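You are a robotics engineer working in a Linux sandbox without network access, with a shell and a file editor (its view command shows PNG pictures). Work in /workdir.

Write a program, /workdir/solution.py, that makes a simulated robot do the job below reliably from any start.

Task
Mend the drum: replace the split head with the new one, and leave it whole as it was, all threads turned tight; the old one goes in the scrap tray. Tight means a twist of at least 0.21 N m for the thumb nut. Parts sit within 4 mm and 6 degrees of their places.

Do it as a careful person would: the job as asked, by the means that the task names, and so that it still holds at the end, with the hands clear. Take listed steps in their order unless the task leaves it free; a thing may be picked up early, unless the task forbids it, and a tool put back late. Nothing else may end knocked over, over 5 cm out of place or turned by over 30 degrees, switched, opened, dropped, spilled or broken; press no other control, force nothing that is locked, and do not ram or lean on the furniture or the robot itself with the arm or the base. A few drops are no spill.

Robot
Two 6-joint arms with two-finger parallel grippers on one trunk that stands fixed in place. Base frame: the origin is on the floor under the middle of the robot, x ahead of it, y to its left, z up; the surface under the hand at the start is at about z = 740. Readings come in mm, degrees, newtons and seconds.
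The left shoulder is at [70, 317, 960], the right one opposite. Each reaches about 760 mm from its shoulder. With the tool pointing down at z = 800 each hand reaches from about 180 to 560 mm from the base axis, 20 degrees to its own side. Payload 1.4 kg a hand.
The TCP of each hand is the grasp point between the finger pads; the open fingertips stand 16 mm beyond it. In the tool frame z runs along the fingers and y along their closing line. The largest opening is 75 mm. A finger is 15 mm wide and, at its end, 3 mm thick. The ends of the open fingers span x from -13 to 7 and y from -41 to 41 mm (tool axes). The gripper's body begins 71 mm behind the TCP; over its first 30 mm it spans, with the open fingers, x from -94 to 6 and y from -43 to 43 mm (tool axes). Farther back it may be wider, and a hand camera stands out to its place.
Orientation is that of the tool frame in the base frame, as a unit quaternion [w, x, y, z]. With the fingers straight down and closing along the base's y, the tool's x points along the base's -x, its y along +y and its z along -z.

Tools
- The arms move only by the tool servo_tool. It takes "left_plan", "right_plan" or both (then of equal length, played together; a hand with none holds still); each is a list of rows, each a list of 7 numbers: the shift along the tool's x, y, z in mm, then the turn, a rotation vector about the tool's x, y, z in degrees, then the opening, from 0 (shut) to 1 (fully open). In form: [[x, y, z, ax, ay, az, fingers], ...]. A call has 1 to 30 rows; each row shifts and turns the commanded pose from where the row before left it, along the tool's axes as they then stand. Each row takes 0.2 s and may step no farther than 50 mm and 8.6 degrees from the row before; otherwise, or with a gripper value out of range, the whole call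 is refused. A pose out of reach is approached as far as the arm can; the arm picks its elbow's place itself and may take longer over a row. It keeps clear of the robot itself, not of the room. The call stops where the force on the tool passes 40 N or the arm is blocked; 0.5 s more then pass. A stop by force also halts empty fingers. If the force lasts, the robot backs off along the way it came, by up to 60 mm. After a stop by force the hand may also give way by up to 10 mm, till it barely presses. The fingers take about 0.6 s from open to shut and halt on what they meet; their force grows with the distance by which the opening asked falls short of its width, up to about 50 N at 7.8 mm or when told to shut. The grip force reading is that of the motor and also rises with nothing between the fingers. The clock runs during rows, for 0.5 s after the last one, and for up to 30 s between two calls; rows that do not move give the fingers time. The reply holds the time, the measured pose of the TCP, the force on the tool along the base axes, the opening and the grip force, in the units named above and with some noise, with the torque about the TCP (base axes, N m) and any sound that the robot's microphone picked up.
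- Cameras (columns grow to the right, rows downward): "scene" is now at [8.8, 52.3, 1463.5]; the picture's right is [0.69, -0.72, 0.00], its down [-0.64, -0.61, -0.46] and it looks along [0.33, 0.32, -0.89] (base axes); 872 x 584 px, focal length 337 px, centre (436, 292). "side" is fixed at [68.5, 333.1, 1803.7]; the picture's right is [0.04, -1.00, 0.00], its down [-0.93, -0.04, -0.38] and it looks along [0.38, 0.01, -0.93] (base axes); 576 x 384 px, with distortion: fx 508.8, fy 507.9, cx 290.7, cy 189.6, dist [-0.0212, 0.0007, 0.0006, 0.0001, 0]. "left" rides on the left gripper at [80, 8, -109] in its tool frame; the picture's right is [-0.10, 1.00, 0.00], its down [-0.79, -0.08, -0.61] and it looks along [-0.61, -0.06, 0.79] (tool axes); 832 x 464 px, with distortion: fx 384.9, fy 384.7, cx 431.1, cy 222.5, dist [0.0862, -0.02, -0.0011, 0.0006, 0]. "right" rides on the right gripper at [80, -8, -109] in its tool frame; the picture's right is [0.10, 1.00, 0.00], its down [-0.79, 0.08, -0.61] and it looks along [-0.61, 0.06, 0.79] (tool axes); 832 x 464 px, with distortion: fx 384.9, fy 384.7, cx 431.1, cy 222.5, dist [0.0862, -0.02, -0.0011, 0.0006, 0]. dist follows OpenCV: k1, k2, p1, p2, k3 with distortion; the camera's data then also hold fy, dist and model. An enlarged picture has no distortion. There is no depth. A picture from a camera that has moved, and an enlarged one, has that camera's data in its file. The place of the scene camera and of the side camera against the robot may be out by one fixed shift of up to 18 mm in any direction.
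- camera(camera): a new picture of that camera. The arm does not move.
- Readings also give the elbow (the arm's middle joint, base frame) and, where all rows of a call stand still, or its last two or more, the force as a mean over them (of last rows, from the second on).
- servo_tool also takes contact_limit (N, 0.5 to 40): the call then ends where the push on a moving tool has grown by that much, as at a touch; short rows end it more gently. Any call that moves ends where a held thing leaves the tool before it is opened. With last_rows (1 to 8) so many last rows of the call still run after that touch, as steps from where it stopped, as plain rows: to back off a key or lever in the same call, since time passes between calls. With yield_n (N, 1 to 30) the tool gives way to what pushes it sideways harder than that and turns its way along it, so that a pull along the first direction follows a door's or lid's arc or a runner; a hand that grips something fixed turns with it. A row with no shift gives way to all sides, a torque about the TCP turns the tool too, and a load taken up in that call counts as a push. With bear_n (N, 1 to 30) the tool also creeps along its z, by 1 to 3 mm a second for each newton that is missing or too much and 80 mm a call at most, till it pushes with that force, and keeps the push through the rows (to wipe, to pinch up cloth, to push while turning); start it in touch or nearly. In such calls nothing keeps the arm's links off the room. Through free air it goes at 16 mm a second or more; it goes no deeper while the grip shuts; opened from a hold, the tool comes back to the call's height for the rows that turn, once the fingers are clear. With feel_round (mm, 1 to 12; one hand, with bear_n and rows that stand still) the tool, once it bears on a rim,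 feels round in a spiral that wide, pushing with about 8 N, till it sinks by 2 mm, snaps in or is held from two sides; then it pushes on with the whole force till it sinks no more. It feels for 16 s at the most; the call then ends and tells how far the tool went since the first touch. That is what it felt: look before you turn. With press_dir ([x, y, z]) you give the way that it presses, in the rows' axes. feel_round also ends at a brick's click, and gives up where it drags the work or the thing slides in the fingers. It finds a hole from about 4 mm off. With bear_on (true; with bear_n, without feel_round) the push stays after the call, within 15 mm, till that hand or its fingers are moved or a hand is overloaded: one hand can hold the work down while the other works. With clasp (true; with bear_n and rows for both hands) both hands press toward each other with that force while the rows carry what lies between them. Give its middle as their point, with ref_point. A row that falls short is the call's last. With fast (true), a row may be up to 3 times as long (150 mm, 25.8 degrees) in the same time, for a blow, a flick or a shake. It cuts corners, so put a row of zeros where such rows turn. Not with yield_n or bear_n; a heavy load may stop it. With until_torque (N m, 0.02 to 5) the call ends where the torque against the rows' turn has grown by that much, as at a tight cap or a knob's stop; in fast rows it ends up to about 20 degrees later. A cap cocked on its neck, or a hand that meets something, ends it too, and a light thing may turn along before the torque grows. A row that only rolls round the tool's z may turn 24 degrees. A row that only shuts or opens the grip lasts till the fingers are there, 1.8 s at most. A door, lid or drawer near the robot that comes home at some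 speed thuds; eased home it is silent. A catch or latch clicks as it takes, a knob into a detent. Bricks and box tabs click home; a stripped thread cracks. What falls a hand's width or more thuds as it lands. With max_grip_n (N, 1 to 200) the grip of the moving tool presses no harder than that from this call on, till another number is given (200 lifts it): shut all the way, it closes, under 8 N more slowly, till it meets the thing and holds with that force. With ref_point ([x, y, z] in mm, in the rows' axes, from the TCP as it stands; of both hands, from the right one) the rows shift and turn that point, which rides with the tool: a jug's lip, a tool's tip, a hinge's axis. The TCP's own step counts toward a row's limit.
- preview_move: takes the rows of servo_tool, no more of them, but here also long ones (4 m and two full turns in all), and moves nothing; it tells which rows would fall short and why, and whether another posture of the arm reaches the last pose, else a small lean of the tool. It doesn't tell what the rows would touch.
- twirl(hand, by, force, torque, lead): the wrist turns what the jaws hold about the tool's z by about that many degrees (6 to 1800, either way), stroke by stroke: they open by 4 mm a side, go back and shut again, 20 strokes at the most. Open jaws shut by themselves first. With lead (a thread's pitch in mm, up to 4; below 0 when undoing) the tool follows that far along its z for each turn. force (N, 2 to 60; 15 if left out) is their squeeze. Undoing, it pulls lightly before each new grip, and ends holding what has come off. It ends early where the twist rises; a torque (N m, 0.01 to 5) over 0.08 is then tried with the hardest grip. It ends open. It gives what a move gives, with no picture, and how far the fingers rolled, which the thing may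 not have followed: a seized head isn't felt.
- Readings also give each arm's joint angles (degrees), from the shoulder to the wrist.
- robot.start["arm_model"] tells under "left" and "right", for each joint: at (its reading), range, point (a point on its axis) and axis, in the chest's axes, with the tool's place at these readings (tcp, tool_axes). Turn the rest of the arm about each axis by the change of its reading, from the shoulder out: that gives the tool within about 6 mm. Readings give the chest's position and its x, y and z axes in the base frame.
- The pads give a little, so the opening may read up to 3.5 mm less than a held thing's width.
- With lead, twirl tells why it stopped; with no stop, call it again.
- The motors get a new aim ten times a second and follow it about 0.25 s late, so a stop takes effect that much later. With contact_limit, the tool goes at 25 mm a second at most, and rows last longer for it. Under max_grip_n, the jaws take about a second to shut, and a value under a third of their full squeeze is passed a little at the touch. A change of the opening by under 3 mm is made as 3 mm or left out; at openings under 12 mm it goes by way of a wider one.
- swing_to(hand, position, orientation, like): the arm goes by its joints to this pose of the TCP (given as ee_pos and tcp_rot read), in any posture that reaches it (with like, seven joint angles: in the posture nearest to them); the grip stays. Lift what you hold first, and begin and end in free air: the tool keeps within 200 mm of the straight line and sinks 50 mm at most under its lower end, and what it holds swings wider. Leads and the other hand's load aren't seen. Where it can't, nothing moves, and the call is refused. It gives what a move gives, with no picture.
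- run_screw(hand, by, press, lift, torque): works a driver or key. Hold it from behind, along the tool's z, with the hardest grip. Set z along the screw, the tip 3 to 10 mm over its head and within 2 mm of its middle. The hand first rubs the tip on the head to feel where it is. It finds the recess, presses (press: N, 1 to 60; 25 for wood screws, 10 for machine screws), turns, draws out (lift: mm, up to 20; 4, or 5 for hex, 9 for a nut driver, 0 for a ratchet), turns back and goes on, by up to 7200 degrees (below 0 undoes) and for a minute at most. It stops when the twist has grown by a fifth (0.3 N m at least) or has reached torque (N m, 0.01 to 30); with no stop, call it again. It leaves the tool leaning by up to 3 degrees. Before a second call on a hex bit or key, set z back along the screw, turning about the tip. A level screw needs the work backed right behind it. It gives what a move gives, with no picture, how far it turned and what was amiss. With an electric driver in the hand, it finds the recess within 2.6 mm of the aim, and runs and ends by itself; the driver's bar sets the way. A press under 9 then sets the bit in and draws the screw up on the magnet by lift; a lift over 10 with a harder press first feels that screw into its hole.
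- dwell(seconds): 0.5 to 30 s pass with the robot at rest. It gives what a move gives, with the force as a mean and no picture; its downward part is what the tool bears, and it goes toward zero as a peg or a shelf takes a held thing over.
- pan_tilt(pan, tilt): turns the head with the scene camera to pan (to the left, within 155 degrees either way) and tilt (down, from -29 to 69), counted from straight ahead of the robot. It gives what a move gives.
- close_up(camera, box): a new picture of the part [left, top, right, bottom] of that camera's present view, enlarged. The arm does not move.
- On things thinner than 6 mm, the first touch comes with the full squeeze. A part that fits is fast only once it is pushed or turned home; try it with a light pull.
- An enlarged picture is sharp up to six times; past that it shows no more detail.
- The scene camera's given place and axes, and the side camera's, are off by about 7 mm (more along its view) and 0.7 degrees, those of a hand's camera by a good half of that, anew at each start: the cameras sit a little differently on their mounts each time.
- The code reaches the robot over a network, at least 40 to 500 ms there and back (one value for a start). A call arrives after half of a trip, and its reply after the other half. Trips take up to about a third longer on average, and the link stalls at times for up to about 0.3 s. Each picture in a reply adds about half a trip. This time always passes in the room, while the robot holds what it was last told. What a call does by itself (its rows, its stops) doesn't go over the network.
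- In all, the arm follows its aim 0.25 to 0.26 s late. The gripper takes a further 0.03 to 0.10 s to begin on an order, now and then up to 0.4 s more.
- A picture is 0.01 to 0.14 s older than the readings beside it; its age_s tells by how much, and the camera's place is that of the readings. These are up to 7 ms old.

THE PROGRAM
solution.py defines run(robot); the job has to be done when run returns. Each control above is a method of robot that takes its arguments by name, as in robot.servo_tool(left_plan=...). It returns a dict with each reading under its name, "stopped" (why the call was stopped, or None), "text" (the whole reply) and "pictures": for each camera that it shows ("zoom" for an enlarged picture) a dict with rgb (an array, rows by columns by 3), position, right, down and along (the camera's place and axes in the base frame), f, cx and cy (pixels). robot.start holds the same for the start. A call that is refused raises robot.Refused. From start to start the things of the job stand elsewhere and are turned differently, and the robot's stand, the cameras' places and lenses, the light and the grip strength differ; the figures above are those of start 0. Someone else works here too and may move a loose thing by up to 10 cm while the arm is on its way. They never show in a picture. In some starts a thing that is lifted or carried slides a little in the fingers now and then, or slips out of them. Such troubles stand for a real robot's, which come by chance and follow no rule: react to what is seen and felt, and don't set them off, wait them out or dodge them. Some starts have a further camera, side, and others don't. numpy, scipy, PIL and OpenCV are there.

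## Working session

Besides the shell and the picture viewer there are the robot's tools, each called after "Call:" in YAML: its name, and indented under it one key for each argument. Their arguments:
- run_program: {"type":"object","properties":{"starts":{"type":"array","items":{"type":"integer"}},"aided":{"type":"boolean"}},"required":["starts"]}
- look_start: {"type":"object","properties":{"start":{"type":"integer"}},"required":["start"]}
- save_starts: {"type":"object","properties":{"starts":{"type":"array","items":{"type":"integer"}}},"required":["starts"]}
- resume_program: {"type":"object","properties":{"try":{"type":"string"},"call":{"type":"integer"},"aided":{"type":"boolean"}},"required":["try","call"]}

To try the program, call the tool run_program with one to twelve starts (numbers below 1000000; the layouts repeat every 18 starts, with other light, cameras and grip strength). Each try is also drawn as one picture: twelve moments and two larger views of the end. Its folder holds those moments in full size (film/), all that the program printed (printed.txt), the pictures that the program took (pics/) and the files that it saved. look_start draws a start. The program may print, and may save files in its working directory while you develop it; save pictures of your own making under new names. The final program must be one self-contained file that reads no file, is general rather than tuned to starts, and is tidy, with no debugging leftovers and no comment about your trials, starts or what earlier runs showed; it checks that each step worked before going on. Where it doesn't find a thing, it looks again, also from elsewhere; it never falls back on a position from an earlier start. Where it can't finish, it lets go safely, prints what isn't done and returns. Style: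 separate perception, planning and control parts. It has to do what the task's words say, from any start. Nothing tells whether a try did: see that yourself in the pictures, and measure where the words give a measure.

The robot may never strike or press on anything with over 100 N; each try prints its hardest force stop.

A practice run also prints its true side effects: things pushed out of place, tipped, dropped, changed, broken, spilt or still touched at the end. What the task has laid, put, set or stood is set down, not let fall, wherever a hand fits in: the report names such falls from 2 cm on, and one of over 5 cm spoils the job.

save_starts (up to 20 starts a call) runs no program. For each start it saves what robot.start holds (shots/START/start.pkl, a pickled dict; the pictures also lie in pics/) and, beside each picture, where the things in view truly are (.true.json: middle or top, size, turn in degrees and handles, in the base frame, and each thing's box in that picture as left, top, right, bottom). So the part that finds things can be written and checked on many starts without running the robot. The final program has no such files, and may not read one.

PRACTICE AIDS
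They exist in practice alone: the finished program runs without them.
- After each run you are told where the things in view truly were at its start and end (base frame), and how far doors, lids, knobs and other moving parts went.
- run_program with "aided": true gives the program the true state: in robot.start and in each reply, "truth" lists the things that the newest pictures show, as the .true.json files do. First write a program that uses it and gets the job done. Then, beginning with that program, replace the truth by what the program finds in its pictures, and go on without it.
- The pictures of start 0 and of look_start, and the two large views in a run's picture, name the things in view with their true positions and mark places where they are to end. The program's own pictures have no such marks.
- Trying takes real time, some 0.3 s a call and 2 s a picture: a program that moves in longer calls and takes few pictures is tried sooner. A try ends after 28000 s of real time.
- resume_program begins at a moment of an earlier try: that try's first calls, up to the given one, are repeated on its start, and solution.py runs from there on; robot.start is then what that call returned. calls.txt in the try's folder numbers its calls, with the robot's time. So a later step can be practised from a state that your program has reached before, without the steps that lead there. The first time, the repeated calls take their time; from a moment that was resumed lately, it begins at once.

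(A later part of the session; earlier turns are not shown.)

```bash
cd /workdir && cat src/10_edges.py
```

```text
# ======================================================================================
# Perception: fitting the edges of known shapes to a picture
# ======================================================================================

class Picture:
    """One camera picture with its lens, prepared for edge searches."""

    def __init__(self, data):
        self.rgb = np.asarray(data["rgb"])
        self.h, self.w = self.rgb.shape[:2]
        self.f = np.array([data["f"], data.get("fy", data["f"])], float)
        self.c = np.array([data["cx"], data["cy"]], float) - 0.5
        self.dist = np.array(data.get("dist", np.zeros(5)), float)
        self.pose = pose(ortho(np.column_stack([data["right"], data["down"], data["along"]])), data["position"])
        self.tone = cv2.GaussianBlur(np.log(self.rgb.astype(np.float32) + 40), (0, 0), 0.8)
        self.blocked = np.zeros((self.h, self.w), np.uint8)
        self._maps = {}

    def project(self, P):
        z = np.maximum(P[..., 2], 1.0)
        x, y = np.clip(P[..., 0] / z, -9, 9), np.clip(P[..., 1] / z, -9, 9)
        k1, k2, p1, p2 = self.dist[:4]
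        r2 = np.minimum(x * x + y * y, 2.0)
        k = 1 + k1 * r2 + k2 * r2 * r2
        u = x * k + 2 * p1 * x * y + p2 * (r2 + 2 * x * x)
        v = y * k + 2 * p2 * x * y + p1 * (r2 + 2 * y * y)
        return np.stack([u, v], -1) * self.f + self.c

    def rays(self, px):
        K = np.array([[self.f[0], 0, self.c[0]], [0, self.f[1], self.c[1]], [0, 0, 1]])
        xy = cv2.undistortPoints(np.asarray(px, float).reshape(-1, 1, 2), K, self.dist)[:, 0]
        return np.column_stack([xy, np.ones(len(xy))])

    def block(self, points, grow=4):
        """Exclude the convex hull of camera-frame points from all searches."""
        hull = cv2.convexHull(np.rint(self.project(points)).astype(np.int32))
        cv2.fillConvexPoly(self.blocked, hull, 1)
        cv2.polylines(self.blocked, [hull], True, 1, 2 * int(grow * self.f[0] / 385) + 1)

    def block_balls(self, centres, radii):
        for centre, radius in zip(centres, radii):
            if centre[2] > 2 * radius:
                u, v = np.rint(self.project(centre))
                cv2.circle(self.blocked, (int(u), int(v)), int(self.f[0] * radius / centre[2]), 1, -1)

    def box_round(self, centre, radius):
        """The part of the picture to enlarge for a ball in the camera's frame."""
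        half = np.clip(self.f[0] * radius / max(centre[2], 1), self.h / 11, self.h / 2 - 1)
        u, v = np.clip(self.project(centre), half, [self.w - half, self.h - half])
        return [int(u - half), int(v - half), int(u + half), int(v + half)]

    def free(self, px, margin=3):
        ok = (px > margin).all(1) & (px[:, 0] < self.w - 1 - margin) & (px[:, 1] < self.h - 1 - margin)
        i = np.rint(px[ok]).astype(int)
        ok[ok] = self.blocked[i[:, 1], i[:, 0]] == 0
        return ok

    @staticmethod
    def sample(image, px):
        px = px.astype(np.float32)
        return cv2.remap(image, px[..., 0], px[..., 1], cv2.INTER_LINEAR, borderMode=cv2.BORDER_REPLICATE)

    def edge_profile(self, px, normal, signed, reach):
        """Edge strength at whole-pixel steps along each normal; signed edges must brighten along it."""
        steps = np.arange(-reach - 1, reach + 2)
        line = px[:, None] + steps[None, :, None] * normal[:, None]
        side = 1.5 * normal[:, None, ::-1] * [1, -1]
        tone = sum(self.sample(self.tone, line + k * side) for k in (-1, 0, 1)) / 3
        g = (tone[:, 2:] - tone[:, :-2]) / 2
        return np.where(signed[:, None], np.maximum(g.mean(-1), 0), np.sqrt((g * g).mean(-1)))

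    def edge_maps(self, cell):
        """Coarse maps of edge strength, one for each of 16 directions, tolerant to shifts of one cell."""
        if cell not in self._maps:
            grey = cv2.GaussianBlur(self.tone.mean(-1), (0, 0), 0.7)
            gx, gy = cv2.Sobel(grey, cv2.CV_32F, 1, 0) / 8, cv2.Sobel(grey, cv2.CV_32F, 0, 1) / 8
            size = np.hypot(gx, gy) + 1e-6
            strength = size / (size + 0.04) * (self.blocked == 0) * (size > 0.012)
            angle = np.arctan2(gy, gx) * np.float32(8 / np.pi)
            maps = []
            for k in range(16):
                m = strength * np.maximum(1.3 - np.abs(wrap(angle - k, 16)), 0).clip(0, 1)
                m = cv2.dilate(m.astype(np.float32), np.ones((cell | 1, cell | 1), np.uint8))
                maps.append(cv2.GaussianBlur(m, (0, 0), cell / 2)[::cell, ::cell])
            self._maps[cell] = np.array(maps)
        return self._maps[cell]


def edge_rows(P, tangent, dark=None, tag=0):
    """Edge samples as rows: point, tangent, direction of the darker side (zero if unknown), tag."""
    out = np.zeros((len(P), 10))
    out[:, :3], out[:, 3:6], out[:, 9] = P, tangent, tag
    if dark is not None:
        out[:, 6:9] = dark
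    return out


def moved_rows(T, rows):
    R = T[:3, :3].T
    return np.hstack([apply(T, rows[:, :3]), rows[:, 3:6] @ R, rows[:, 6:9] @ R, rows[:, 9:]])


def circle(r, z, step=3.0, dark=None, tag=0):
    """Samples of a level circle; dark is the (radial, vertical) direction of its darker side."""
    a = np.linspace(0, 2 * np.pi, max(8, int(2 * np.pi * r / step)), endpoint=False)
    out = np.column_stack([np.cos(a), np.sin(a), 0 * a])
    side = None if dark is None else dark[0] * out + dark[1] * UP
    return edge_rows(r * out + z * UP, np.column_stack([-out[:, 1], out[:, 0], 0 * a]), side, tag)


def polyline(points, step=2.0, dark=None, tag=0):
    points, rows = np.array(points, float), []
    for a, b in zip(points[:-1], points[1:]):
        n = max(1, int(np.linalg.norm(b - a) / step))
        rows.append(edge_rows(a + ((np.arange(n) + 0.5) / n)[:, None] * (b - a), unit(b - a), dark, tag))
    return np.vstack(rows)


def outline(profile, eye, step=2.0, dark=0, tag=0, ends=(True, True)):
    """Silhouette of a convex turned body, given as (radius, height) from the bottom up; dark=1: darker inside."""
    profile = np.array(profile, float)
    d = np.diff(profile, axis=0)
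    normals = np.vstack([[0, -1], np.column_stack([d[:, 1], -d[:, 0]]), [0, 1]])
    rows = [np.zeros((0, 10))]
    for i, (r, z) in enumerate(profile):
        if (i > 0 or ends[0]) and (i < len(profile) - 1 or ends[1]):
            c = circle(r, z, step, tag=tag)
            away = c[:, :2] @ eye[:2] / r - r
            facing = [n[0] * away + n[1] * (eye[2] - z) > 0 for n in normals[i:i + 2]]
            rows.append(c[facing[0] != facing[1]])
    for (r0, z0), (r1, z1), n in zip(profile[:-1], profile[1:], normals[1:-1]):
        cos = (r0 - n[1] * (eye[2] - z0) / n[0]) / max(np.hypot(*eye[:2]), 1e-6)
        if abs(cos) < 1:
            for way in (-1, 1):
                u = direction(heading(eye) + way * np.degrees(np.arccos(cos)))
                rows.append(polyline([r0 * u + z0 * UP, r1 * u + z1 * UP], step, tag=tag))
    rows = np.vstack(rows)
    rows[:, 6:9] = dark * (profile[:, 1].mean() * UP - rows[:, :3]) / 10
    return rows


def behind_cylinder(P, eye, r, z0, z1, hollow=False):
    d = eye - P
    a = np.maximum((d[:, :2] ** 2).sum(1), 1e-9)
    b = (P[:, :2] * d[:, :2]).sum(1) / a
    disc = b * b - ((P[:, :2] ** 2).sum(1) - r * r) / a
    root = np.sqrt(np.maximum(disc, 0))
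    t0, t1 = -b - root, -b + root
    dz = np.where(np.abs(d[:, 2]) < 1e-6, 1e-6, d[:, 2])
    s0, s1 = (z0 - P[:, 2]) / dz, (z1 - P[:, 2]) / dz
    s0, s1 = np.maximum(np.minimum(s0, s1), 0), np.minimum(np.maximum(s0, s1), 1)
    if hollow:
        return (disc > 0) & (((t0 > s0) & (t0 < s1)) | ((t1 > s0) & (t1 < s1)))
    return (disc > 0) & (np.maximum(t0, s0) < np.minimum(t1, s1))


def behind_box(P, eye, lo, hi):
    d = np.where(np.abs(eye - P) < 1e-6, 1e-6, eye - P)
    s0, s1 = (lo - P) / d, (hi - P) / d
    return np.maximum(np.minimum(s0, s1).max(1), 0) < np.minimum(np.maximum(s0, s1).min(1), 1)


def visible_edges(pic, shape, T, others=()):
    """Unhidden edge samples of a shape at T; others are (shape, pose) in the way, all in the camera's frame."""
    eye = inv(T)[:3, 3]
    rows = shape.edges(eye)
    P = apply(T, rows[:, :3])
    rows = rows[pic.free(pic.project(P)) & (P[:, 2] > 25)]
    rows = rows[~shape.hides(rows[:, :3], eye)]
    for other, at in others:
        rows = rows[~other.hides(apply(inv(at) @ T, rows[:, :3]), inv(at)[:3, 3])]
    P = apply(T, rows[:, :3])
    px = pic.project(P)
    tangent = pic.project(P + 0.1 * rows[:, 3:6] @ T[:3, :3].T) - px
    normal = tangent[:, ::-1] * [1, -1] / np.maximum(np.linalg.norm(tangent, axis=1, keepdims=True), 1e-9)
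    toward_dark = ((pic.project(P + 0.1 * rows[:, 6:9] @ T[:3, :3].T) - px) * normal).sum(1)
    normal[toward_dark > 0] *= -1
    return rows, px, normal, rows[:, 6:9].any(1)


def match_edges(pic, px, normal, signed, reach):
    """For each sample the offset of the likeliest edge along its normal, and a weight from 0 to 1."""
    g = pic.edge_profile(px, normal, signed, reach + 1)
    left, mid, right = g[:, :-2], g[:, 1:-1], g[:, 2:]
    steps = np.arange(-reach, reach + 1)
    strength = np.where((mid >= left) & (mid > right) & (mid > 0.012), mid / (mid + 0.04), 0)
    best = np.argmax(strength * np.exp(-(steps / (0.9 * reach)) ** 2), axis=1)
    i = np.arange(len(px))
    a, b, c = left[i, best], mid[i, best], right[i, best]
    return steps[best] + np.clip(0.5 * (a - c) / np.minimum(a - 2 * b + c, -1e-9), -0.5, 0.5), strength[i, best]


def edge_jacobian(pic, T, points, px, normal):
    P = apply(T, points)
    grad = np.column_stack([((pic.project(P + 0.05 * axis) - px) * normal).sum(1) / 0.05 for axis in T[:3, :3].T])
    return np.hstack([grad, np.cross(points, grad) * np.pi / 180])


class Fit:
    """A fitted pose with its information matrix and how well each edge sample was matched."""

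    def __init__(self, T, info=None, tags=(), hits=(), surprise=0.0):
        self.T, self.surprise = T, surprise
        self.info = np.zeros((6, 6)) if info is None else info
        self.tags, self.hits = np.asarray(tags), np.asarray(hits)
        self.count, self.found = len(self.hits), float(self.hits.sum())
        self.support = self.found / max(self.count, 1)
        self.merit = self.found / (self.count + 15) * np.exp(-surprise / 400)
        self.evidence = (self.found - 0.2 * self.count) * np.exp(-surprise / 400)

    def holds(self, least):
        """Whether enough of the shape's edges were found, and near enough to where they were expected."""
        return self.support > least and self.found > 12 and self.surprise < 40


def refine(pic, shape, T, prior, prior_info, reaches, others=()):
    """Robust Gauss-Newton fit of a pose to the picture's edges, held by a prior."""
    for reach in reaches:
        rows, px, normal, signed = visible_edges(pic, shape, T, others)
        if len(rows) < 8:
            return Fit(T)
        offset, strength = match_edges(pic, px, normal, signed, reach)
        J = edge_jacobian(pic, T, rows[:, :3], px, normal)
        x, off = np.zeros(6), untwist(inv(prior) @ T)
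        scale = max(0.8, reach / 4)
        for widen in (2.0, 1.4, 1.0, 1.0):
            w = strength / (1 + ((offset - J @ x) / (scale * widen)) ** 2) ** 2 / (1.5 * scale) ** 2
            info = J.T @ (J * w[:, None])
            x = np.linalg.solve(info + prior_info, J.T @ (w * offset) - prior_info @ off)
        T = T @ twist(x)
    hits = strength * np.exp(-((offset - J @ x) / 1.5) ** 2)
    return Fit(T, info, rows[:, 9], hits, (off + x) @ prior_info @ (off + x))


def best_shifts(pic, shape, T, radius, cell, others):
    """(score, samples, pose) for the two shifts of the shape's picture, within radius pixels, that match best."""
    rows, px, normal, signed = visible_edges(pic, shape, T, others)
    if len(rows) < 8:
        return []
    n = int(radius / cell) + 1
    maps = np.pad(pic.edge_maps(cell), ((0, 0), (n + 1, n + 1), (n + 1, n + 1)))
    way = np.rint(np.arctan2(normal[:, 1], normal[:, 0]) * 8 / np.pi).astype(int) % 16
    score = np.zeros((2 * n + 1, 2 * n + 1), np.float32)
    for (u, v), k, one_way in zip(np.rint(px / cell).astype(int) + 1, way, signed):
        window = np.s_[v:v + 2 * n + 1, u:u + 2 * n + 1]
        score += maps[k][window] if one_way else 0.6 * np.maximum(maps[k][window], maps[k - 8][window])
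    peaks = np.argwhere(score >= cv2.dilate(score, np.ones((5, 5), np.uint8)))
    peaks = peaks[np.argsort(-score[peaks[:, 0], peaks[:, 1]])[:2]]
    middle, distance = px.mean(0), np.linalg.norm(apply(T, rows[:, :3].mean(0)))
    out = []
    for v, u in peaks:
        a, b = (unit(r) for r in pic.rays([middle, middle + cell * np.array([u - n, v - n])]))
        out.append((score[v, u], len(rows), shift(*(distance * (b - a))) @ T))
    return out


def locate(pic, shape, guess, cov, others=()):
    """The pose of a shape in the camera's frame, searched as widely as the guess's covariance asks for."""
    prior_info = np.linalg.inv(cov)
    rows, px, normal, _ = visible_edges(pic, shape, guess, others)
    if len(rows) < 8:
        return Fit(guess)
    J = edge_jacobian(pic, guess, rows[:, :3], px, normal)
    spread = np.sqrt(np.percentile(((J @ cov) * J).sum(1), 90))
    fits = [refine(pic, shape, guess, guess, prior_info, reaches, others) for reaches in ((10, 7, 5, 3, 3), (4, 3, 3))]
    if spread > 3:
        rng = np.random.default_rng(0)
        draws = rng.multivariate_normal(np.zeros(6), cov, int(np.clip(spread, 6, 30)))
        cell = int(np.clip(spread / 3, 2, 5))
        starts = []
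        for x in [np.zeros(6), *draws]:
            starts += best_shifts(pic, shape, guess @ twist(x), min(3 * spread, 150), cell, others)
        starts.sort(key=lambda start: -start[0] / (start[1] + 15))
        reaches = (12, 9, 6, 4, 3, 3) if cell > 3 else (6, 4, 3, 3)
        fits += [refine(pic, shape, T, guess, prior_info, reaches, others) for _, _, T in starts[:6]]
    best = max(fits, key=lambda fit: fit.evidence)
    if cov[5, 5] > 20:
        moved, most = guess @ shift(*(inv(guess) @ best.T)[:2, 3]), min(np.sqrt(cov[5, 5]) // 2, 8)
        fits += [refine(pic, shape, moved @ turn(z=5 * k), guess, prior_info, (10, 7, 5, 3), others)
                 for k in np.arange(-most, most + 1)]
        best = max(fits, key=lambda fit: fit.evidence)
    return refine(pic, shape, best.T, guess, prior_info, (4, 3, 3), others)


def locate_held(pic, shape, guess, sigma, others=()):
    """Like locate, for a thing that has mostly stayed as it was but may have slid or turned by much more."""
    best = None
    for scale in (0.35, 1.0, 3.0):
        fit = locate(pic, shape, guess, np.diag(np.square(scale * np.array(sigma))), others)
        if best is None or fit.evidence > best.evidence + 0.25 * abs(best.evidence):
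            best = fit
        if scale >= 1 and best.support > 0.4:
            break
    return best
```

```bash
cd /workdir && cat src/30_estimate.py src/50_arm.py
```

```text
# ======================================================================================
# Perception: where the hands and the things truly are
# ======================================================================================

class Estimator:
    """Kalman filter over the errors of the arms and of the scene camera, and the places (x, y, yaw) of things that
    stand level. An arm's errors: joint offsets, a shift and turn of its base, of its hand, and the joints' play."""

    JOINTS, BASE, HAND, PLAY, SIZE = slice(0, 6), slice(6, 12), slice(12, 18), slice(18, 24), 24
    PLAY_SIZE = np.array([0.1, 0.04, 0.04, 0.08, 0.08, 0.08])
    PRIOR = np.r_[1.5, 1.5, 1.5, 4, 4, 3, 6, 6, 6, 1.2, 1.2, 1, 4, 4, 4, 1.5, 1.5, 2, PLAY_SIZE]

    def __init__(self):
        self.x, self.P = np.zeros(0), np.zeros((0, 0))
        self.slots, self.kin = {}, {}
        self._slot("scene", np.zeros(9), (10, 10, 10, 5, 5, 7, 0.7, 0.7, 0.7))

    def _slot(self, name, value, sigma):
        if name not in self.slots:
            self.slots[name] = np.arange(len(self.x), len(self.x) + len(value))
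            self.x, self.P = np.pad(self.x, (0, len(value))), np.pad(self.P, (0, len(value)))
        i = self.slots[name]
        self.x[i], self.P[i], self.P[:, i] = value, 0, 0
        self.P[i, i] = np.square(sigma)

    def add_arm(self, side, kin):
        """The errors are large in angle but leave the fingertips near their read place, which ties them together."""
        self.kin[side] = kin
        self._slot(side, np.zeros(self.SIZE), self.PRIOR)
        q, i = np.array([0, 25, -10, 70, 0, 0.0]), self.slots[side]
        H = self._jacobian(lambda x: self.tool(side, q, x), self.x, i)[:3]
        gain = self.P @ H.T @ np.linalg.inv(H @ self.P @ H.T + 10 ** 2 * np.eye(3))
        self.P -= gain @ H @ self.P

    def put(self, name, T, sigma=(10, 10, 5)):
        self._slot(name, [T[0, 3], T[1, 3], heading(T[:, 0])], sigma)

    def mark(self, name, thing):
        """Remember where a thing is now, so that later corrections of the whole scene move the mark too."""
        self._slot(name, self.x[self.slots[thing]], np.zeros(3))
        i, j = self.slots[name], self.slots[thing]
        self.P[i] = self.P[j]
        self.P[:, i] = self.P[:, j]

    def doubt(self, name, mm, degrees):
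        i = self.slots[name]
        self.P[i, i] += np.square([mm, mm, degrees])

    def place(self, name, height=0.0, x=None):
        px, py, yaw = (self.x if x is None else x)[self.slots[name]]
        return upright(px, py, TABLE + height, yaw)

    def _errors(self, side, x=None):
        e = (self.x if x is None else x)[self.slots[side]]
        at = shift(*self.kin[side].base)
        return e[self.JOINTS] + e[self.PLAY], at @ twist(e[self.BASE]) @ inv(at), twist(e[self.HAND])

    def tool(self, side, q, x=None):
        """True tool pose at read joint values."""
        offsets, base, hand = self._errors(side, x)
        return base @ self.kin[side].forward(q + offsets) @ hand

    def joints(self, side, T):
        """Read joint values that put the tool truly at T."""
        offsets, base, hand = self._errors(side)
        return self.kin[side].inverse(inv(base) @ T @ inv(hand)) - offsets

    def arm_moved(self, side, change):
        """The play in a joint is forgotten as the joint moves, and the other errors drift a little."""
        i = self.slots[side]
        keep = np.exp(-np.abs(change) / 3.0)
        play = i[self.PLAY]
        self.x[play] *= keep
        self.P[play] *= keep[:, None]
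        self.P[:, play] *= keep
        self.P[play, play] += self.PLAY_SIZE ** 2 * (1 - keep ** 2)
        self.P[i[self.JOINTS], i[self.JOINTS]] += 0.02 ** 2 * min(np.abs(change).max() / 45, 1)

    @staticmethod
    def _jacobian(function, x, indices):
        H, back = np.zeros((6, len(x))), inv(function(x))
        for i in indices:
            step = x.copy()
            step[i] += 0.01
            D = back @ function(step)
            H[:, i] = np.r_[D[:3, 3], np.degrees([D[2, 1], D[0, 2], D[1, 0]])] / 0.01
        return H

    def camera(self, viewer, x=None):
        """True pose of a hand's camera or of the scene camera."""
        if viewer.name in self.kin:
            return self.tool(viewer.name, viewer.q, x) @ viewer.mount
        e = (self.x if x is None else x)[self.slots[viewer.name]]
        return shift(*e[:3]) @ viewer.given @ twist(e[3:])

    def _view(self, viewer, name, height):
        def seen(x):
            return inv(self.camera(viewer, x)) @ self.place(name, height, x)
        return seen, np.r_[self.slots[viewer.name], self.slots[name]]

    def expect(self, viewer, name, height, noise):
        """Pose and covariance of a thing in the frame of a camera; noise is that of the single picture."""
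        seen, indices = self._view(viewer, name, height)
        H = self._jacobian(seen, self.x, indices)
        return seen(self.x), H @ self.P @ H.T + np.diag(np.square(noise))

    def observe(self, viewer, name, height, noise, fit):
        """Take in a fit that was made with expect's result as its prior."""
        seen, indices = self._view(viewer, name, height)
        x = self.x
        for _ in range(3):
            H = self._jacobian(seen, x, indices)
            precision = np.linalg.inv(H @ self.P @ H.T + np.diag(np.square(noise)))
            gain = self.P @ H.T @ precision
            x = self.x + gain @ (untwist(inv(seen(x)) @ fit.T) + H @ (x - self.x))
        self.x = x
        self.P = self.P - gain @ H @ self.P + gain @ np.linalg.inv(fit.info + precision) @ gain.T
        self.P = (self.P + self.P.T) / 2


# ======================================================================================
# Control: the arms and the head
# ======================================================================================

class Unfinished(Exception):
    """The job cannot go on; the text says why."""


class Mishap(Exception):
    """A step did not go as planned; the robot looks again before it repeats the step."""


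def needed(plan, trouble):
    """A plan that must have been found."""
    if plan is None:
        raise Mishap(trouble)
    return plan


class SceneCamera:
    """The camera on the robot's head."""

    name = "scene"
    NOISE = np.array([0.3, 0.3, 0.6, 0.1, 0.1, 0.08])

    def __init__(self, robot):
        self.robot, self.lens = robot, Picture(robot.start["pictures"]["scene"])
        self.first = self.angles = np.array(robot.start["head pan, tilt"], float)
        self.given = self.lens.pose

    def turn_to(self, pan, tilt):
        self.robot.pan_tilt(pan=float(pan), tilt=float(tilt))
        self.angles = np.array([pan, tilt])
        self.given = turn(z=pan - self.first[0]) @ self.lens.pose @ turn(x=self.first[1] - tilt)

    def face(self, point):
        tilt = min(np.degrees(np.arctan2(self.given[2, 3] - point[2], np.hypot(*point[:2]) - 50)), 68)
        if np.hypot(*((self.angles - (heading(point), tilt)) * (np.cos(np.radians(tilt)), 1))) > 10:
            self.turn_to(heading(point), tilt)

    def picture(self, box=None):
        if box is None:
            pic = head_picture(self.robot.camera(camera=self.name)["pictures"][self.name])
        else:
            pic = head_picture(self.robot.close_up(camera=self.name, box=box)["pictures"]["zoom"])
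        self.given = pic.pose
        return pic


class Arm:
    """Moves a hand to true poses: it undoes the estimated errors and leads each joint by its friction."""

    FRICTION = np.array([0.25, 0.8, 0.7, 0.45, 0.35, 0.4])
    FULL_WIDTH = 75.0
    NOISE = np.array([0.12, 0.12, 0.12, 0.05, 0.05, 0.05])

    def __init__(self, robot, name, world):
        self.robot, self.name, self.estimator = robot, name, world.estimator
        self.kin = Kinematics(robot.start, name)
        self.estimator.add_arm(name, self.kin)
        self.reach = Reach(world, name, self.kin)
        self.q = None
        self._read(robot.start)
        self.command, self.aim, self.way = self.q.copy(), self.q.copy(), np.zeros(6)
        self.friction, self.sag = self.FRICTION.copy(), np.zeros(6)
        self.opening = self.width
        self.lens = Picture(robot.start["pictures"][name])
        self.given_mounts = [inv(self.kin.forward(self.q)) @ self.lens.pose]
        self.mount = self.given_mounts[0]
        self.load = self.load_pose = None               # name of the held part, and its pose in the tool's frame

    def _read(self, reply):
        prefix = self.name + "_"
        R = Rotation.from_quat(np.roll(reply[prefix + "tcp_rot"], -1)).as_matrix()
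        q = self.kin.inverse(pose(R, reply[prefix + "ee_pos"]))
        if self.q is not None:
            self.estimator.arm_moved(self.name, q - self.q)
        self.q, self.width, self.angles = q, reply[prefix + "grip_width"], reply[prefix + "joint angles"]
        self.torque = np.array(reply[prefix + "torque"])
        self.reply, self.force = reply, np.array(reply[prefix + "force"])  #DBG

    @property
    def tool(self):
        return self.estimator.tool(self.name, self.q)

    @property
    def camera(self):
        return self.tool @ self.mount

    def joints(self, T):
        return self.estimator.joints(self.name, T)

    def miss(self, T):
        """Where the hand is, seen from a pose that it was sent to."""
        return (inv(T) @ self.tool)[:3, 3]

    def hold(self, name, T):
        self.load, self.load_pose, self.reach.load = name, T, rim_balls(SHAPES[name], T)

    @property
    def gripping(self):
        """Whether something keeps the fingers wider open than they were told."""
        return self.width > self.opening + 1

    def unload(self):
        self.load, self.load_pose, self.reach.load = None, None, np.zeros((0, 4))

    def picture(self, box=None, masked=True):
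        """A picture from the hand's camera; the joint values are brought up to that moment."""
        if box is None:
            pic = Picture(self.robot.camera(camera=self.name)["pictures"][self.name])
        else:
            pic = Picture(self.robot.close_up(camera=self.name, box=box)["pictures"]["zoom"])
        first = self.given_mounts[0]
        self.given_mounts.append(inv(self.kin.forward(self.q)) @ pic.pose)
        given = first @ twist(np.median([untwist(inv(first) @ T) for T in self.given_mounts[-40:]], axis=0))
        self.q = self.kin.inverse(pic.pose @ inv(given))
        if masked:
            for hull in Fingers(self.width).hulls():
                pic.block(apply(inv(self.mount), hull))
        return pic

    def _send(self, commands, opening, **options):
        """Play commanded joint values as rows; returns whether a torque that was asked for ended them."""
        if np.isnan(commands).any():
            raise Mishap(f"a pose is beyond the {self.name} arm's reach")
        most = 3.0 if options.get("fast") else 1.0
        rows, ends, at = [], [], self.kin.forward(self.command)
        for goal in self.kin.forward(np.clip(commands, self.kin.lo + 0.5, self.kin.hi - 0.5)):
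            step = untwist(inv(at) @ goal)
            count = int(max(np.linalg.norm(step[:3]) / 49, np.linalg.norm(step[3:]) / 8.55) / most) + 1
            for k in range(count, 0, -1):
                step = np.round(untwist(inv(at) @ goal) / k, 8)
                at = at @ twist(step)
                rows.append([*step.tolist(), float(np.clip(opening / self.FULL_WIDTH, 0, 1))])
                ends.append(at)
        for i in range(0, len(rows), 30):
            try:
                reply = self.robot.servo_tool(**{self.name + "_plan": rows[i:i + 30]}, **options)
            except self.robot.Refused as refusal:
                raise Mishap(f"a move was refused: {refusal}") from refusal
            self._read(reply)
            self.command, self.opening = self.kin.inverse(ends[i:i + 30][-1]), opening
            if reply["stopped"]:
                self.command, self.aim, self.way = self.q.copy(), self.q.copy(), np.zeros(6)
                if "torque grew" in reply["stopped"]:
                    return True
                raise Mishap(reply["stopped"])
            if "out of reach" in reply["text"]:
                raise Mishap(f"a pose is beyond the {self.name} arm's reach")
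        return False

    def _anchor(self):
        """Command the present pose outright, since the small errors of rows add up in the commanded pose."""
        command = self.q + self.sag
        T = self.kin.forward(command)
        try:
            reply = self.robot.swing_to(hand=self.name, position=T[:3, 3].tolist(), like=self.angles,
                                        orientation=np.roll(Rotation.from_matrix(T[:3, :3]).as_quat(), 1).tolist())
        except self.robot.Refused:
            note('   anchor refused')  #DBG
            return
        before = self.q  #DBG
        self._read(reply)
        if np.abs(self.q - before).max() > 0.5: note('   anchor moved', self.q - before)  #DBG
        self.command, self.aim, self.way = self.q.copy() if reply["stopped"] else command, self.q.copy(), np.zeros(6)

    def play(self, path, opening=None, free=False, **options):
        """Follow read joint values, each joint led by its friction in the way that it is going; a new opening is
        set first. A move through free air also tells how large that friction is."""
        if np.isnan(path).any():
            raise Mishap(f"a pose is beyond the {self.name} arm's reach")
        opening = self.opening if opening is None else opening
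        commands = [self.command] * (2 if opening < self.opening else int(opening > self.opening))
        trailing, run = self.q.copy() if free else self.aim.copy(), np.zeros(6)
        for q in path:
            way = np.where(np.abs(q - trailing) > 0.03, np.sign(q - trailing), self.way)
            run = np.where(way == self.way, run, 0) + 0.7 * np.abs(q - trailing)
            trailing += 0.7 * (q - trailing)
            self.way, self.aim = way, q
            commands.append(q + self.sag + way * self.friction)
        twisted = self._send(commands, opening, **options)
        if free:
            short = np.clip(self.aim - self.q, -0.6, 0.6) * (run > 0.8)
            self.sag = np.clip(self.sag + 0.1 * short, -0.5, 0.5)
            self.friction = np.clip(self.friction + 0.15 * short * self.way, 0.4 * self.FRICTION, 2 * self.FRICTION)
        return twisted

    def line(self, T, step=25.0, angle=6.0):
        """Read joint values along the straight way to a true pose."""
        start = self.estimator.tool(self.name, self.aim)
        move = untwist(inv(start) @ T)
        count = int(max(np.linalg.norm(move[:3]) / step, np.linalg.norm(move[3:]) / angle)) + 1
        return list(self.joints(np.array([between(start, T, (k + 1) / count) for k in range(count)])))

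    def glide(self, T, step=25.0, **options):
        """Go straight to a true pose, by steps of so many mm."""
        path = self.line(T, step)
        self.play(path + path[-1:], **options)

    def settle(self, T, step, lead=(0, 0, 0), **options):
        """Glide to a true pose, and again with a longer lead where the hand falls short; returns the lead to use next."""
        for _ in range(3):
            self.glide(T @ shift(*lead), step, **options)
            miss, options = self.miss(T), {}
            note('   settle miss', miss, 'lead', np.array(lead))  #DBG
            lead = np.clip(lead - 0.5 * miss, -7, 7)
            if np.linalg.norm(miss) < 4.5 and miss[2] < 3:
                break
        if np.linalg.norm(miss) > 7 or miss[2] > 4.5:
            raise Mishap("the fingers did not get round what they should grip")
        return lead

    def wind(self, T, drop, radius, turns):
        """Go down from a true pose on a narrow helix, so that a hole finds its pin."""
        shares = np.linspace(0, 1, 8 * turns + 1)[1:]
        poses = [shift(*(radius * min(3 * s, 1) * direction(360 * turns * s) - drop * s * UP)) @ T for s in shares]
        self.play(list(self.joints(np.array(poses + [shift(z=-drop) @ T] * 2))))

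    def travel(self, goal, opening=None, step=35.0, angle=7.5, rest=2):
        """Go by the joints, on a clear way, to read joint values; each leg starts and ends gently."""
        self._anchor()
        opening = self.opening if opening is None else opening
        stops = self.reach.route(self.aim, goal, max(self.width, opening)) if self.kin.margin(goal) > 0 else None
        path = [self.aim]
        for stop in needed(stops, f"the {self.name} arm finds no clear way"):
            poses = self.kin.forward(np.linspace(path[-1], stop, 9))
            moves = np.array([untwist(inv(a) @ b) for a, b in zip(poses[:-1], poses[1:])])
            count = int(8 * max(np.linalg.norm(moves[:, :3], axis=1).max() / step,
                                np.linalg.norm(moves[:, 3:], axis=1).max() / angle)) + 2
            path += list(path[-1] + np.outer(gentle_shares(count), stop - path[-1]))
        self.play(path[1:] + [goal] * rest, opening, free=True)
        note('   travel', self.name[0], 'miss', self.aim - self.q, 'fr', self.friction, 'sag', self.sag)  #DBG

    def relax(self):
        """Stop pressing on anything: aim at where the hand is."""
        self.aim, self.way = self.q.copy(), np.zeros(6)
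        self._send([self.q + self.sag], self.opening)

    def back_off(self):
        """Raise what is held a little; or open the empty fingers and draw them back."""
        if self.load:
            goals = [shift(z=np.clip(TABLE + 170 - self.tool[2, 3], 10, 40)) @ self.tool]
        else:
            self.grip(min(self.width + 16, self.FULL_WIDTH))
            goals = [self.tool @ shift(z=-30), shift(z=30) @ self.tool] * bool(self.tool[2, 3] < TABLE + 200)
        for T in goals:
            if self.kin.margin(self.joints(T)) > 0:
                self.glide(T, step=6)
                return

    def lower(self, T, most=12.0):
        """Go down to a true pose and on past it until the hand is held back; returns whether it was."""
        for beyond in np.arange(6.0, most + 7, 4.0):
            self.glide(shift(z=-beyond) @ T, step=3)
            note('   lower', beyond, 'miss', self.tool[:3, 3] - T[:3, 3], 'F', self.force)  #DBG
            if self.tool[2, 3] - T[2, 3] + beyond > 5:
                return True
        return False

    def grip(self, opening):
        """Set the fingers' opening in mm with the arm at rest."""
        self._send([self.command], opening)
```

```bash
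cd /workdir && cat src/60_eyes.py src/65_crew.py
```

```text
# ======================================================================================
# Perception in action: the cameras keep the world up to date
# ======================================================================================

class Eyes:
    """Takes pictures with the scene camera or a hand's camera, the viewer, and measures things in them."""

    DOUBTS = ((0.4, 0.2, 0.2), (6, 5, 0.27), (40, 15, 0.3))     # a thing's move in mm and degrees; support needed
    LOOSE = np.array([1.5, 1.5, 0.3, 0.2, 0.2, 0.7])            # play of the head and the hoop on the shell
    SLIP = {NUT: ((3, 0.8, 3, 2.5, 4, 0.1), PINCH), HOOP: ((3, 0.5, 2, 2, 3, 1.5), PINCH),
            HEAD: ((3, 1.5, 3, 4, 0.1, 2), TIPS)}               # how a held part may shift, and about which point

    def __init__(self, world, scene, arms):
        self.world, self.estimator, self.scene, self.arms = world, world.estimator, scene, arms

    def view(self, viewer, centre=None, radius=0.0):
        """A picture without the robot's own parts, enlarged round a ball if one is given."""
        box = None
        if centre is not None:
            if viewer is self.scene:
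                viewer.face(centre)
            box = viewer.lens.box_round(apply(inv(self.estimator.camera(viewer)), centre), radius)
        pic = viewer.picture(box)
        for arm in self.arms if viewer is self.scene else ():
            centres, radii = arm.reach.bulk(arm.q)
            pic.block_balls(apply(inv(self.estimator.camera(viewer)), centres), radii)
        return pic

    def view_of(self, viewer, name, margin=25.0):
        shape = SHAPES[name]
        if viewer is not self.scene:
            return self.view(viewer)
        return self.view(viewer, middle_of(shape, self.world.pose(name)), shape.radius + margin)

    def _in_the_way(self, viewer, name):
        """(shape, pose in the camera's frame) of what may hide a thing."""
        back, world = inv(self.estimator.camera(viewer)), self.world
        others = [(SHAPES[arm.load], back @ arm.tool @ arm.load_pose) for arm in self.arms if arm.load not in (None, name)]
        return others + [(drum_shape(world.fitted), back @ world.place("drum"))] * (name != "drum")

    def _hide_other_knobs(self, viewer, pic, name):
        world, back = self.world, inv(self.estimator.camera(viewer))
        knobs = [apply(back @ world.pose(other), (NUT_HEIGHT - 7) * UP) for other in NUTS
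                 if other != name and (other in world.fitted or other in world.standing)]
        pic.block_balls(knobs, np.full(len(knobs), KNOB_RADIUS + 4))

    def _measure(self, viewer, pic, name, shape, noise, doubts):
        """Fit a level thing, allowing for ever larger moves until it is found well, and take the result in."""
        estimator, level = self.estimator, self.world.pose(name)[2, 3] - TABLE
        others, before = self._in_the_way(viewer, name), estimator.P
        best, after = None, before
        for mm, degrees, least in doubts:
            estimator.P = before.copy()
            estimator.doubt(name, mm, degrees)
            fit = locate(pic, shape, *estimator.expect(viewer, name, level, noise), others)
            seen(self, viewer, name, pic, shape, fit, others, mm, level, noise)  #DBG
            if fit.holds(least) and (best is None or fit.merit > 1.15 * best.merit):
                best, after = fit, estimator.P
            if best and best.support > 0.36:
                break
        estimator.P = after
        if best:
            estimator.observe(viewer, name, level, noise, best)
        return best is not None

    def _measure_toppled(self, viewer, pic, name):
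        shape, T, camera = SHAPES[name], self.world.pose(name), self.estimator.camera(viewer)
        middle = shift(*middle_of(shape, T))
        centred, others = Group([(shape, inv(middle) @ T)]), self._in_the_way(viewer, name)
        fit = locate(pic, centred, inv(camera) @ middle, np.diag(np.square([6, 6, 3 + shape.radius / 20, 5, 5, 7])), others)
        T = camera @ fit.T @ inv(middle) @ T
        fallen(name, pic, fit, T, camera, others)  #DBG
        return self._accept(name, fit, T, shape.likely)

    def _accept(self, name, fit, T, least):
        good = fit.holds(least) and fit.count > (50 if name in NUTS else 140) and self.world.vacant(name, middle_of(SHAPES[name], T))
        if good:
            self.world.lay(name, T)
        return good

    def _measure_drum(self, viewer, pic, doubts):
        """First as a whole, then by its rods and nuts alone. A drum that has moved untouched has a new home."""
        world, before = self.world, self.world.astray()
        if not self._measure(viewer, pic, "drum", drum_shape(world.fitted), viewer.NOISE + self.LOOSE, doubts):
            return False
        if flat_distance(before[:3, 3], world.astray()[:3, 3]) > 20:
            pic = self.view_of(viewer, "drum")
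            self._measure(viewer, pic, "drum", drum_shape(world.fitted), viewer.NOISE + self.LOOSE, ((10, 15, 0.3),))
        self._measure(viewer, pic, "drum", drum_shape(world.fitted, muted=(HEAD, HOOP)), viewer.NOISE, ((0, 0, 0.3),))
        if not world.touched and flat_distance(before[:3, 3], world.astray()[:3, 3]) > 20:
            self.estimator.mark("home", "drum")
        world.touched = False
        return True

    def look(self, viewer, name, pic=None, doubts=DOUBTS):
        """Measure where a thing stands; returns whether it was seen. A part that may topple must fit well."""
        pic = pic or self.view_of(viewer, name)
        if name == "drum":
            return self._measure_drum(viewer, pic, doubts)
        if name in NUTS:
            self._hide_other_knobs(viewer, pic, name)
        if self.world.toppled(name):
            return self._measure_toppled(viewer, pic, name)
        if name in AS_FOUND:
            doubts = [(mm, degrees, SHAPES[name].likely) for mm, degrees, _ in doubts[:2]]
        return self._measure(viewer, pic, name, SHAPES[name], viewer.NOISE, doubts)

    def search(self, viewer, name, near, radius):
        """Find a part that may lie in any way within a radius of a point; returns whether it was seen."""
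        shape, world = SHAPES[name], self.world
        for radius in (radius, 25):
            pic = self.view(viewer, near, max(radius + shape.radius + 15, 75 * (viewer is not self.scene)))
            self._hide_other_knobs(viewer, pic, name)
            camera, others = self.estimator.camera(viewer), self._in_the_way(viewer, name)
            search = FallenSearch(pic, camera, shape, world.ground, lambda middle: world.vacant(name, middle), others)
            fit, T = search.best(near, radius)
            fallen(name, pic, fit, T, camera, others)  #DBG
            if not fit.holds(0.2):
                break
            near = middle_of(shape, T)
        return self._accept(name, fit, T, shape.sure)

    def confirm(self, arm, name):
        """Measure a thing that the hand has come to; it must still be about where it was."""
        before = inv(arm.tool) @ self.world.pose(name)
        if not self.look(arm, name):
            if name in AS_FOUND:
                self.world.lose(name, self.world.pose(name))
            raise Mishap(f"the {name} is not seen where it was")
        if flat_distance((arm.tool @ before)[:3, 3], self.world.pose(name)[:3, 3]) > 20:
            raise Mishap(f"the {name} has moved")

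    def check_load(self, arm, pic=None):
        """Measure how the held part sits between the fingers; it must still be there."""
        shape, (sigma, pivot) = SHAPES[arm.load], self.SLIP[SHAPES[arm.load]]
        if not arm.gripping:
            raise Mishap(f"the {arm.load} is not between the fingers")
        if pic is None:
            pic = self.view(arm, middle_of(NUT, arm.tool @ arm.load_pose), 52) if shape is NUT else self.view(arm)
        centred = Group([(shape, shift(*-pivot) @ arm.load_pose)])
        fit = locate_held(pic, centred, inv(arm.mount) @ shift(*pivot), sigma)
        held(self, arm, pic, centred, fit, pivot)  #DBG
        if fit.holds(0.33):
            arm.hold(arm.load, arm.mount @ fit.T @ shift(*-pivot) @ arm.load_pose)

    def sight(self, arm):
        """Measure the held part against the drum in one picture from the scene camera; returns whether it could."""
        pic = self.view(self.scene, self.world.place("drum", 75)[:3, 3], 135)
        self.look(self.scene, "drum", pic, self.DOUBTS[:2])
        camera = self.estimator.camera(self.scene)
        guess, others = inv(camera) @ arm.tool @ arm.load_pose, self._in_the_way(self.scene, arm.load)
        fit = locate_held(pic, SHAPES[arm.load], guess, (4, 4, 2, 2, 2, 2), others)
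        sighted(self, arm, pic, guess, fit, others)  #DBG
        if fit.holds(0.3):
            arm.hold(arm.load, inv(arm.tool) @ camera @ fit.T)
        return fit.holds(0.3)

    def rod_tip(self, arm, i):
        """Where the tip of a rod is, from a picture that also shows the nut which the hand holds over it."""
        tip = self.world.rod(i, ROD_TOP)
        pic = self.view(arm, tip + 28 * UP, 42)
        self.check_load(arm, pic)
        guess, others = inv(arm.camera) @ shift(*tip), [(NUT, inv(arm.mount) @ arm.load_pose)]
        fit = locate(pic, ROD_TIP, guess, np.diag(np.square([2, 2, 0.3, 1.5, 1.5, 0.1])), others)
        note('   tip', Logged.count, 'sup %.2f n %d' % (fit.support, fit.count), (arm.camera @ fit.T)[:3, 3] - tip)  #DBG
        overlay('t', pic, ROD_TIP, fit.T, others)  #DBG
        return (arm.camera @ fit.T)[:3, 3] if fit.holds(0.5) else tip

    def fitted_pose(self, viewer, name):
        """The pose in the drum's frame of a part that should sit on the drum; None if it is not seen there."""
        world = self.world
        pic = self.view_of(viewer, "drum")
        self.look(viewer, "drum", pic)
        drum = inv(self.estimator.camera(viewer)) @ world.place("drum")
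        others = [(drum_shape({other: T for other, T in world.fitted.items() if other != name}), drum)]
        fit = locate_held(pic, SHAPES[name], drum @ world.fitted.get(name, SEATS[name]), (5, 5, 4, 3, 3, 1.5), others)
        note(' fitted', name, Logged.count, 'sup %.2f n %d' % (fit.support, fit.count), untwist(inv(drum @ SEATS[name]) @ fit.T))  #DBG
        overlay('f', pic, SHAPES[name], fit.T, others)  #DBG
        return inv(drum) @ fit.T if fit.holds(0.3) else None


# ======================================================================================
# Control: both arms together
# ======================================================================================

class Crew:
    """Both arms and the cameras. One arm works at a time while the other is parked at its side."""

    def __init__(self, robot):
        self.robot, self.world = robot, World()
        self.arms = {side: Arm(robot, side, self.world) for side in ("left", "right")}
        self.scene = SceneCamera(robot)
        self.eyes = Eyes(self.world, self.scene, list(self.arms.values()))
        self.arm, self.calibrated = None, set()

    @property
    def load(self):
        return self.arm and self.arm.load

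    @property
    def reaches(self):
        """Of both arms, as they are with empty hands."""
        return [arm.reach.holding() for arm in self.arms.values()]

    @property
    def eye(self):
        """Where the scene camera is when it faces the drum."""
        return apply(turn(z=heading(self.world.place("drum")[:3, 3]) - self.scene.first[0]), self.scene.lens.pose[:3, 3])

    def park(self, arm):
        goal = PARKED * [1 if arm.name == "left" else -1, 1, 1, 1, 1, 1]
        if np.abs(arm.aim - goal).max() > 3:
            if "drum" not in self.world.estimator.slots:
                arm.travel(np.r_[arm.aim[0], goal[1:]], rest=0)
            arm.travel(goal, rest=0)
        points = np.array([arm.kin.base, *arm.kin.frames(arm.q)[0], arm.tool[:3, 3]])
        balls = np.vstack([np.linspace(a, b, 4) for a, b in zip(points[1:3], points[2:4])] + [points[[0, 4, 5]]])
        for other in self.arms.values():
            if other is not arm:
                other.reach.other_arm = np.column_stack([balls, np.full(len(balls), 65)])

    def take_arm(self, side):
        """Make one arm the working one."""
        self.park(self.arms["right" if side == "left" else "left"])
        self.arm = self.arms[side]
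        if side not in self.calibrated:
            self.calibrate(self.arm)
        return self.arm

    def overview(self, pan, tilt):
        """A picture of the table from above; pan counts from the way in which the head first looked."""
        self.scene.turn_to(self.scene.first[0] + pan, tilt)
        pic = self.scene.picture()
        box = glare_box(pic)
        return self.scene.picture(box) if box else pic

    def overviews(self):
        """Pictures of the table from one place after another, with the arms out of the way."""
        for arm in self.arms.values():
            self.park(arm)
        yield self.overview(0, 60)
        if "side" in self.robot.start["pictures"]:
            yield head_picture(self.robot.camera(camera="side")["pictures"]["side"])
        for pan, tilt in ((25, 52), (-25, 52), (55, 45), (-55, 45)):
            yield self.overview(pan, tilt)

    def survey(self):
        """Find the drum, the new head, the tray, the leaflet and the table's top."""
        world = self.world
        for pic in self.overviews():
            drum = find_drum(pic, pic.pose)
            if drum is None:
                continue
            colours = Colours(pic, pic.pose, drum)
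            head, tray = find_new_head(pic, pic.pose, colours, drum), find_tray(pic, pic.pose, colours)
            if head is not None and tray is not None:
                break
        else:
            raise Mishap("the drum, the new head and the tray are not all seen")
        round_things = [(drum, 118, 105), (head, 100, 47)]
        table, leaflet = map_table(pic, pic.pose, colours, round_things)
        bounds = table_outline(table)
        for pan in (35, -35):
            pic = self.overview(pan, 58)
            table |= bounds & map_table(pic, pic.pose, Colours(pic, pic.pose, drum), round_things)[0]
        world.table, world.leaflet, world.surveyed = distance_from(~table), distance_from(leaflet), drum[:3, 3]
        world.estimator.put("drum", drum, (20, 20, 2))
        world.estimator.put("tray", tray, (20, 20, 2))
        world.stand("new head", levelled(head, TABLE + NEW_HEAD_LEVEL), (20, 20, 2))
        for mark in ("survey", "home"):
            world.estimator.mark(mark, "drum")
        for name in ("new head", "tray", "drum"):
            self.eyes.look(self.scene, name)

    def calibrate(self, arm):
        """Learn where the camera sits against the fingers, and the arm's errors from views round the drum."""
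        views, fingers_seen = 0, False
        for turned, lean, distance in ((0, 10, 320), (50, 20, 260), (90, 0, 260), (0, 40, 250), (-50, 20, 260), (-90, 0, 260)):
            q = plan_view(arm.reach, arm.mount, self.world.place("drum", 80)[:3, 3], turned, distance, lean)
            if q is None:
                continue
            arm.travel(q, Arm.FULL_WIDTH)
            if not fingers_seen:
                fit = locate(arm.picture(masked=False), Fingers(arm.width), inv(arm.given_mounts[0]),
                             np.diag(np.square([4, 4, 4, 0.3, 0.3, 0.3])))
                note('fingers', fit.support, untwist(inv(arm.given_mounts[0]) @ inv(fit.T)))  #DBG
                fingers_seen = fit.holds(0.5)
                arm.mount = inv(fit.T) if fingers_seen else arm.mount
            views += fingers_seen and self.eyes.look(arm, "drum")
        if views < 3:
            raise Mishap(f"the {arm.name} hand's camera does not find the drum")
        self.calibrated.add(arm.name)
        note('errors', self.world.estimator.x[self.world.estimator.slots[arm.name]][:18], 'drum', self.world.place("drum")[:2, 3])  #DBG

    def viewers(self, point, distance=320.0, lean=10.0):
        """Yields the scene camera and then, if the hands are empty, their cameras looking at a point from several sides."""
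        if not self.load:
            self.park(self.arm)
        yield self.scene
        for side in sorted(self.calibrated, key=lambda side: side != self.arm.name) if not self.load else ():
            for turned in (0, 60, -60):
                q = plan_view(self.arms[side].reach, self.arms[side].mount, point, turned, distance, lean)
                if q is not None:
                    self.take_arm(side).travel(q, Arm.FULL_WIDTH)
                    yield self.arm

    def find(self, name):
        """Look for a level thing near its last place and then widely, from one place after another."""
        return any(self.eyes.look(viewer, name, self.eyes.view_of(viewer, name, margin))
                   for viewer in self.viewers(self.world.place(name, 40)[:3, 3])
                   for margin in ((25, 130) if viewer is self.scene else (25,)))

    def fitted_pose(self, name):
        """The pose in the drum's frame of a part on the drum, seen with the hands clear; None if it is not there."""
        for viewer in itertools.islice(self.viewers(self.world.place("drum", 80)[:3, 3], 300, 30), 2):
            T = self.eyes.fitted_pose(viewer, name)
            if T is not None:
                return T
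        return None

    def find_lost(self, name):
        """Find a part that is not where it was: back on the drum, or lying somewhere round its last place."""
        world, last = self.world, middle_of(SHAPES[name], self.world.lost[name])
        if flat_distance(last, (world.place("drum") @ SEATS[name])[:3, 3]) < 45 and near_seat(name, self.fitted_pose(name)):
            world.fitted[name] = shift(z=THREAD * (name in NUTS)) @ SEATS[name]
        else:
            near = np.r_[last[:2], TABLE + world.ground(last) + 15]
            if not any(self.eyes.search(viewer, name, near, radius) for viewer in self.viewers(near)
                       for radius in ((130, 400) if viewer is self.scene else (160,))):
                raise Unfinished(f"the {name} is not found any more")
        del world.lost[name]
        if world.toppled(name) and name not in NUTS:
            near = middle_of(SHAPES[name], world.pose(name))
            any(viewer is not self.scene and self.eyes.search(viewer, name, near, 40) for viewer in self.viewers(near))

    def recover(self):
        """Back away from whatever went wrong and look at everything again."""
        arm, world = self.arm, self.world
        world.touch()
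        arm.relax()
        if arm.load and not arm.gripping:
            world.lose(arm.load, arm.tool @ arm.load_pose)
            arm.unload()
        arm.back_off()
        self.find("drum")
        if self.load:
            return
        for name in ("tray", *world.standing):
            if name in AS_FOUND:
                self.eyes.look(self.scene, name)
            elif not isinstance(SHAPES[name], Block) and not world.toppled(name):
                self.find(name)
        for name in set(NUTS) & set(world.fitted):
            if world.fitted[name][2, 3] > NUT_SEAT + THREAD - 1 and not near_seat(name, self.fitted_pose(name)):
                world.lose(name, world.pose(name))
        for name in list(world.lost):
            self.find_lost(name)

    def put_aside(self):
        """Set whatever the working hand holds down on a free part of the table."""
        arm, shape = self.arm, SHAPES[self.load]
        rim = apply(arm.tool @ arm.load_pose, shape.rim)
        low = np.r_[rim[:, :2].mean(0), rim[:, 2].min()]

        def grips(place):
            return [upright(*place, yaw) @ shift(*-low) @ arm.tool for yaw in range(0, 360, 20)]
        for _, T in itertools.islice(spots(arm.reach, free_places(self.world, shape.radius, 50, low), grips, 50), 1):
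            arm.travel(arm.joints(shift(z=25) @ T))
            arm.lower(T)
            arm.relax()
            self.world.lay(arm.load, arm.tool @ arm.load_pose)
            arm.unload()
```

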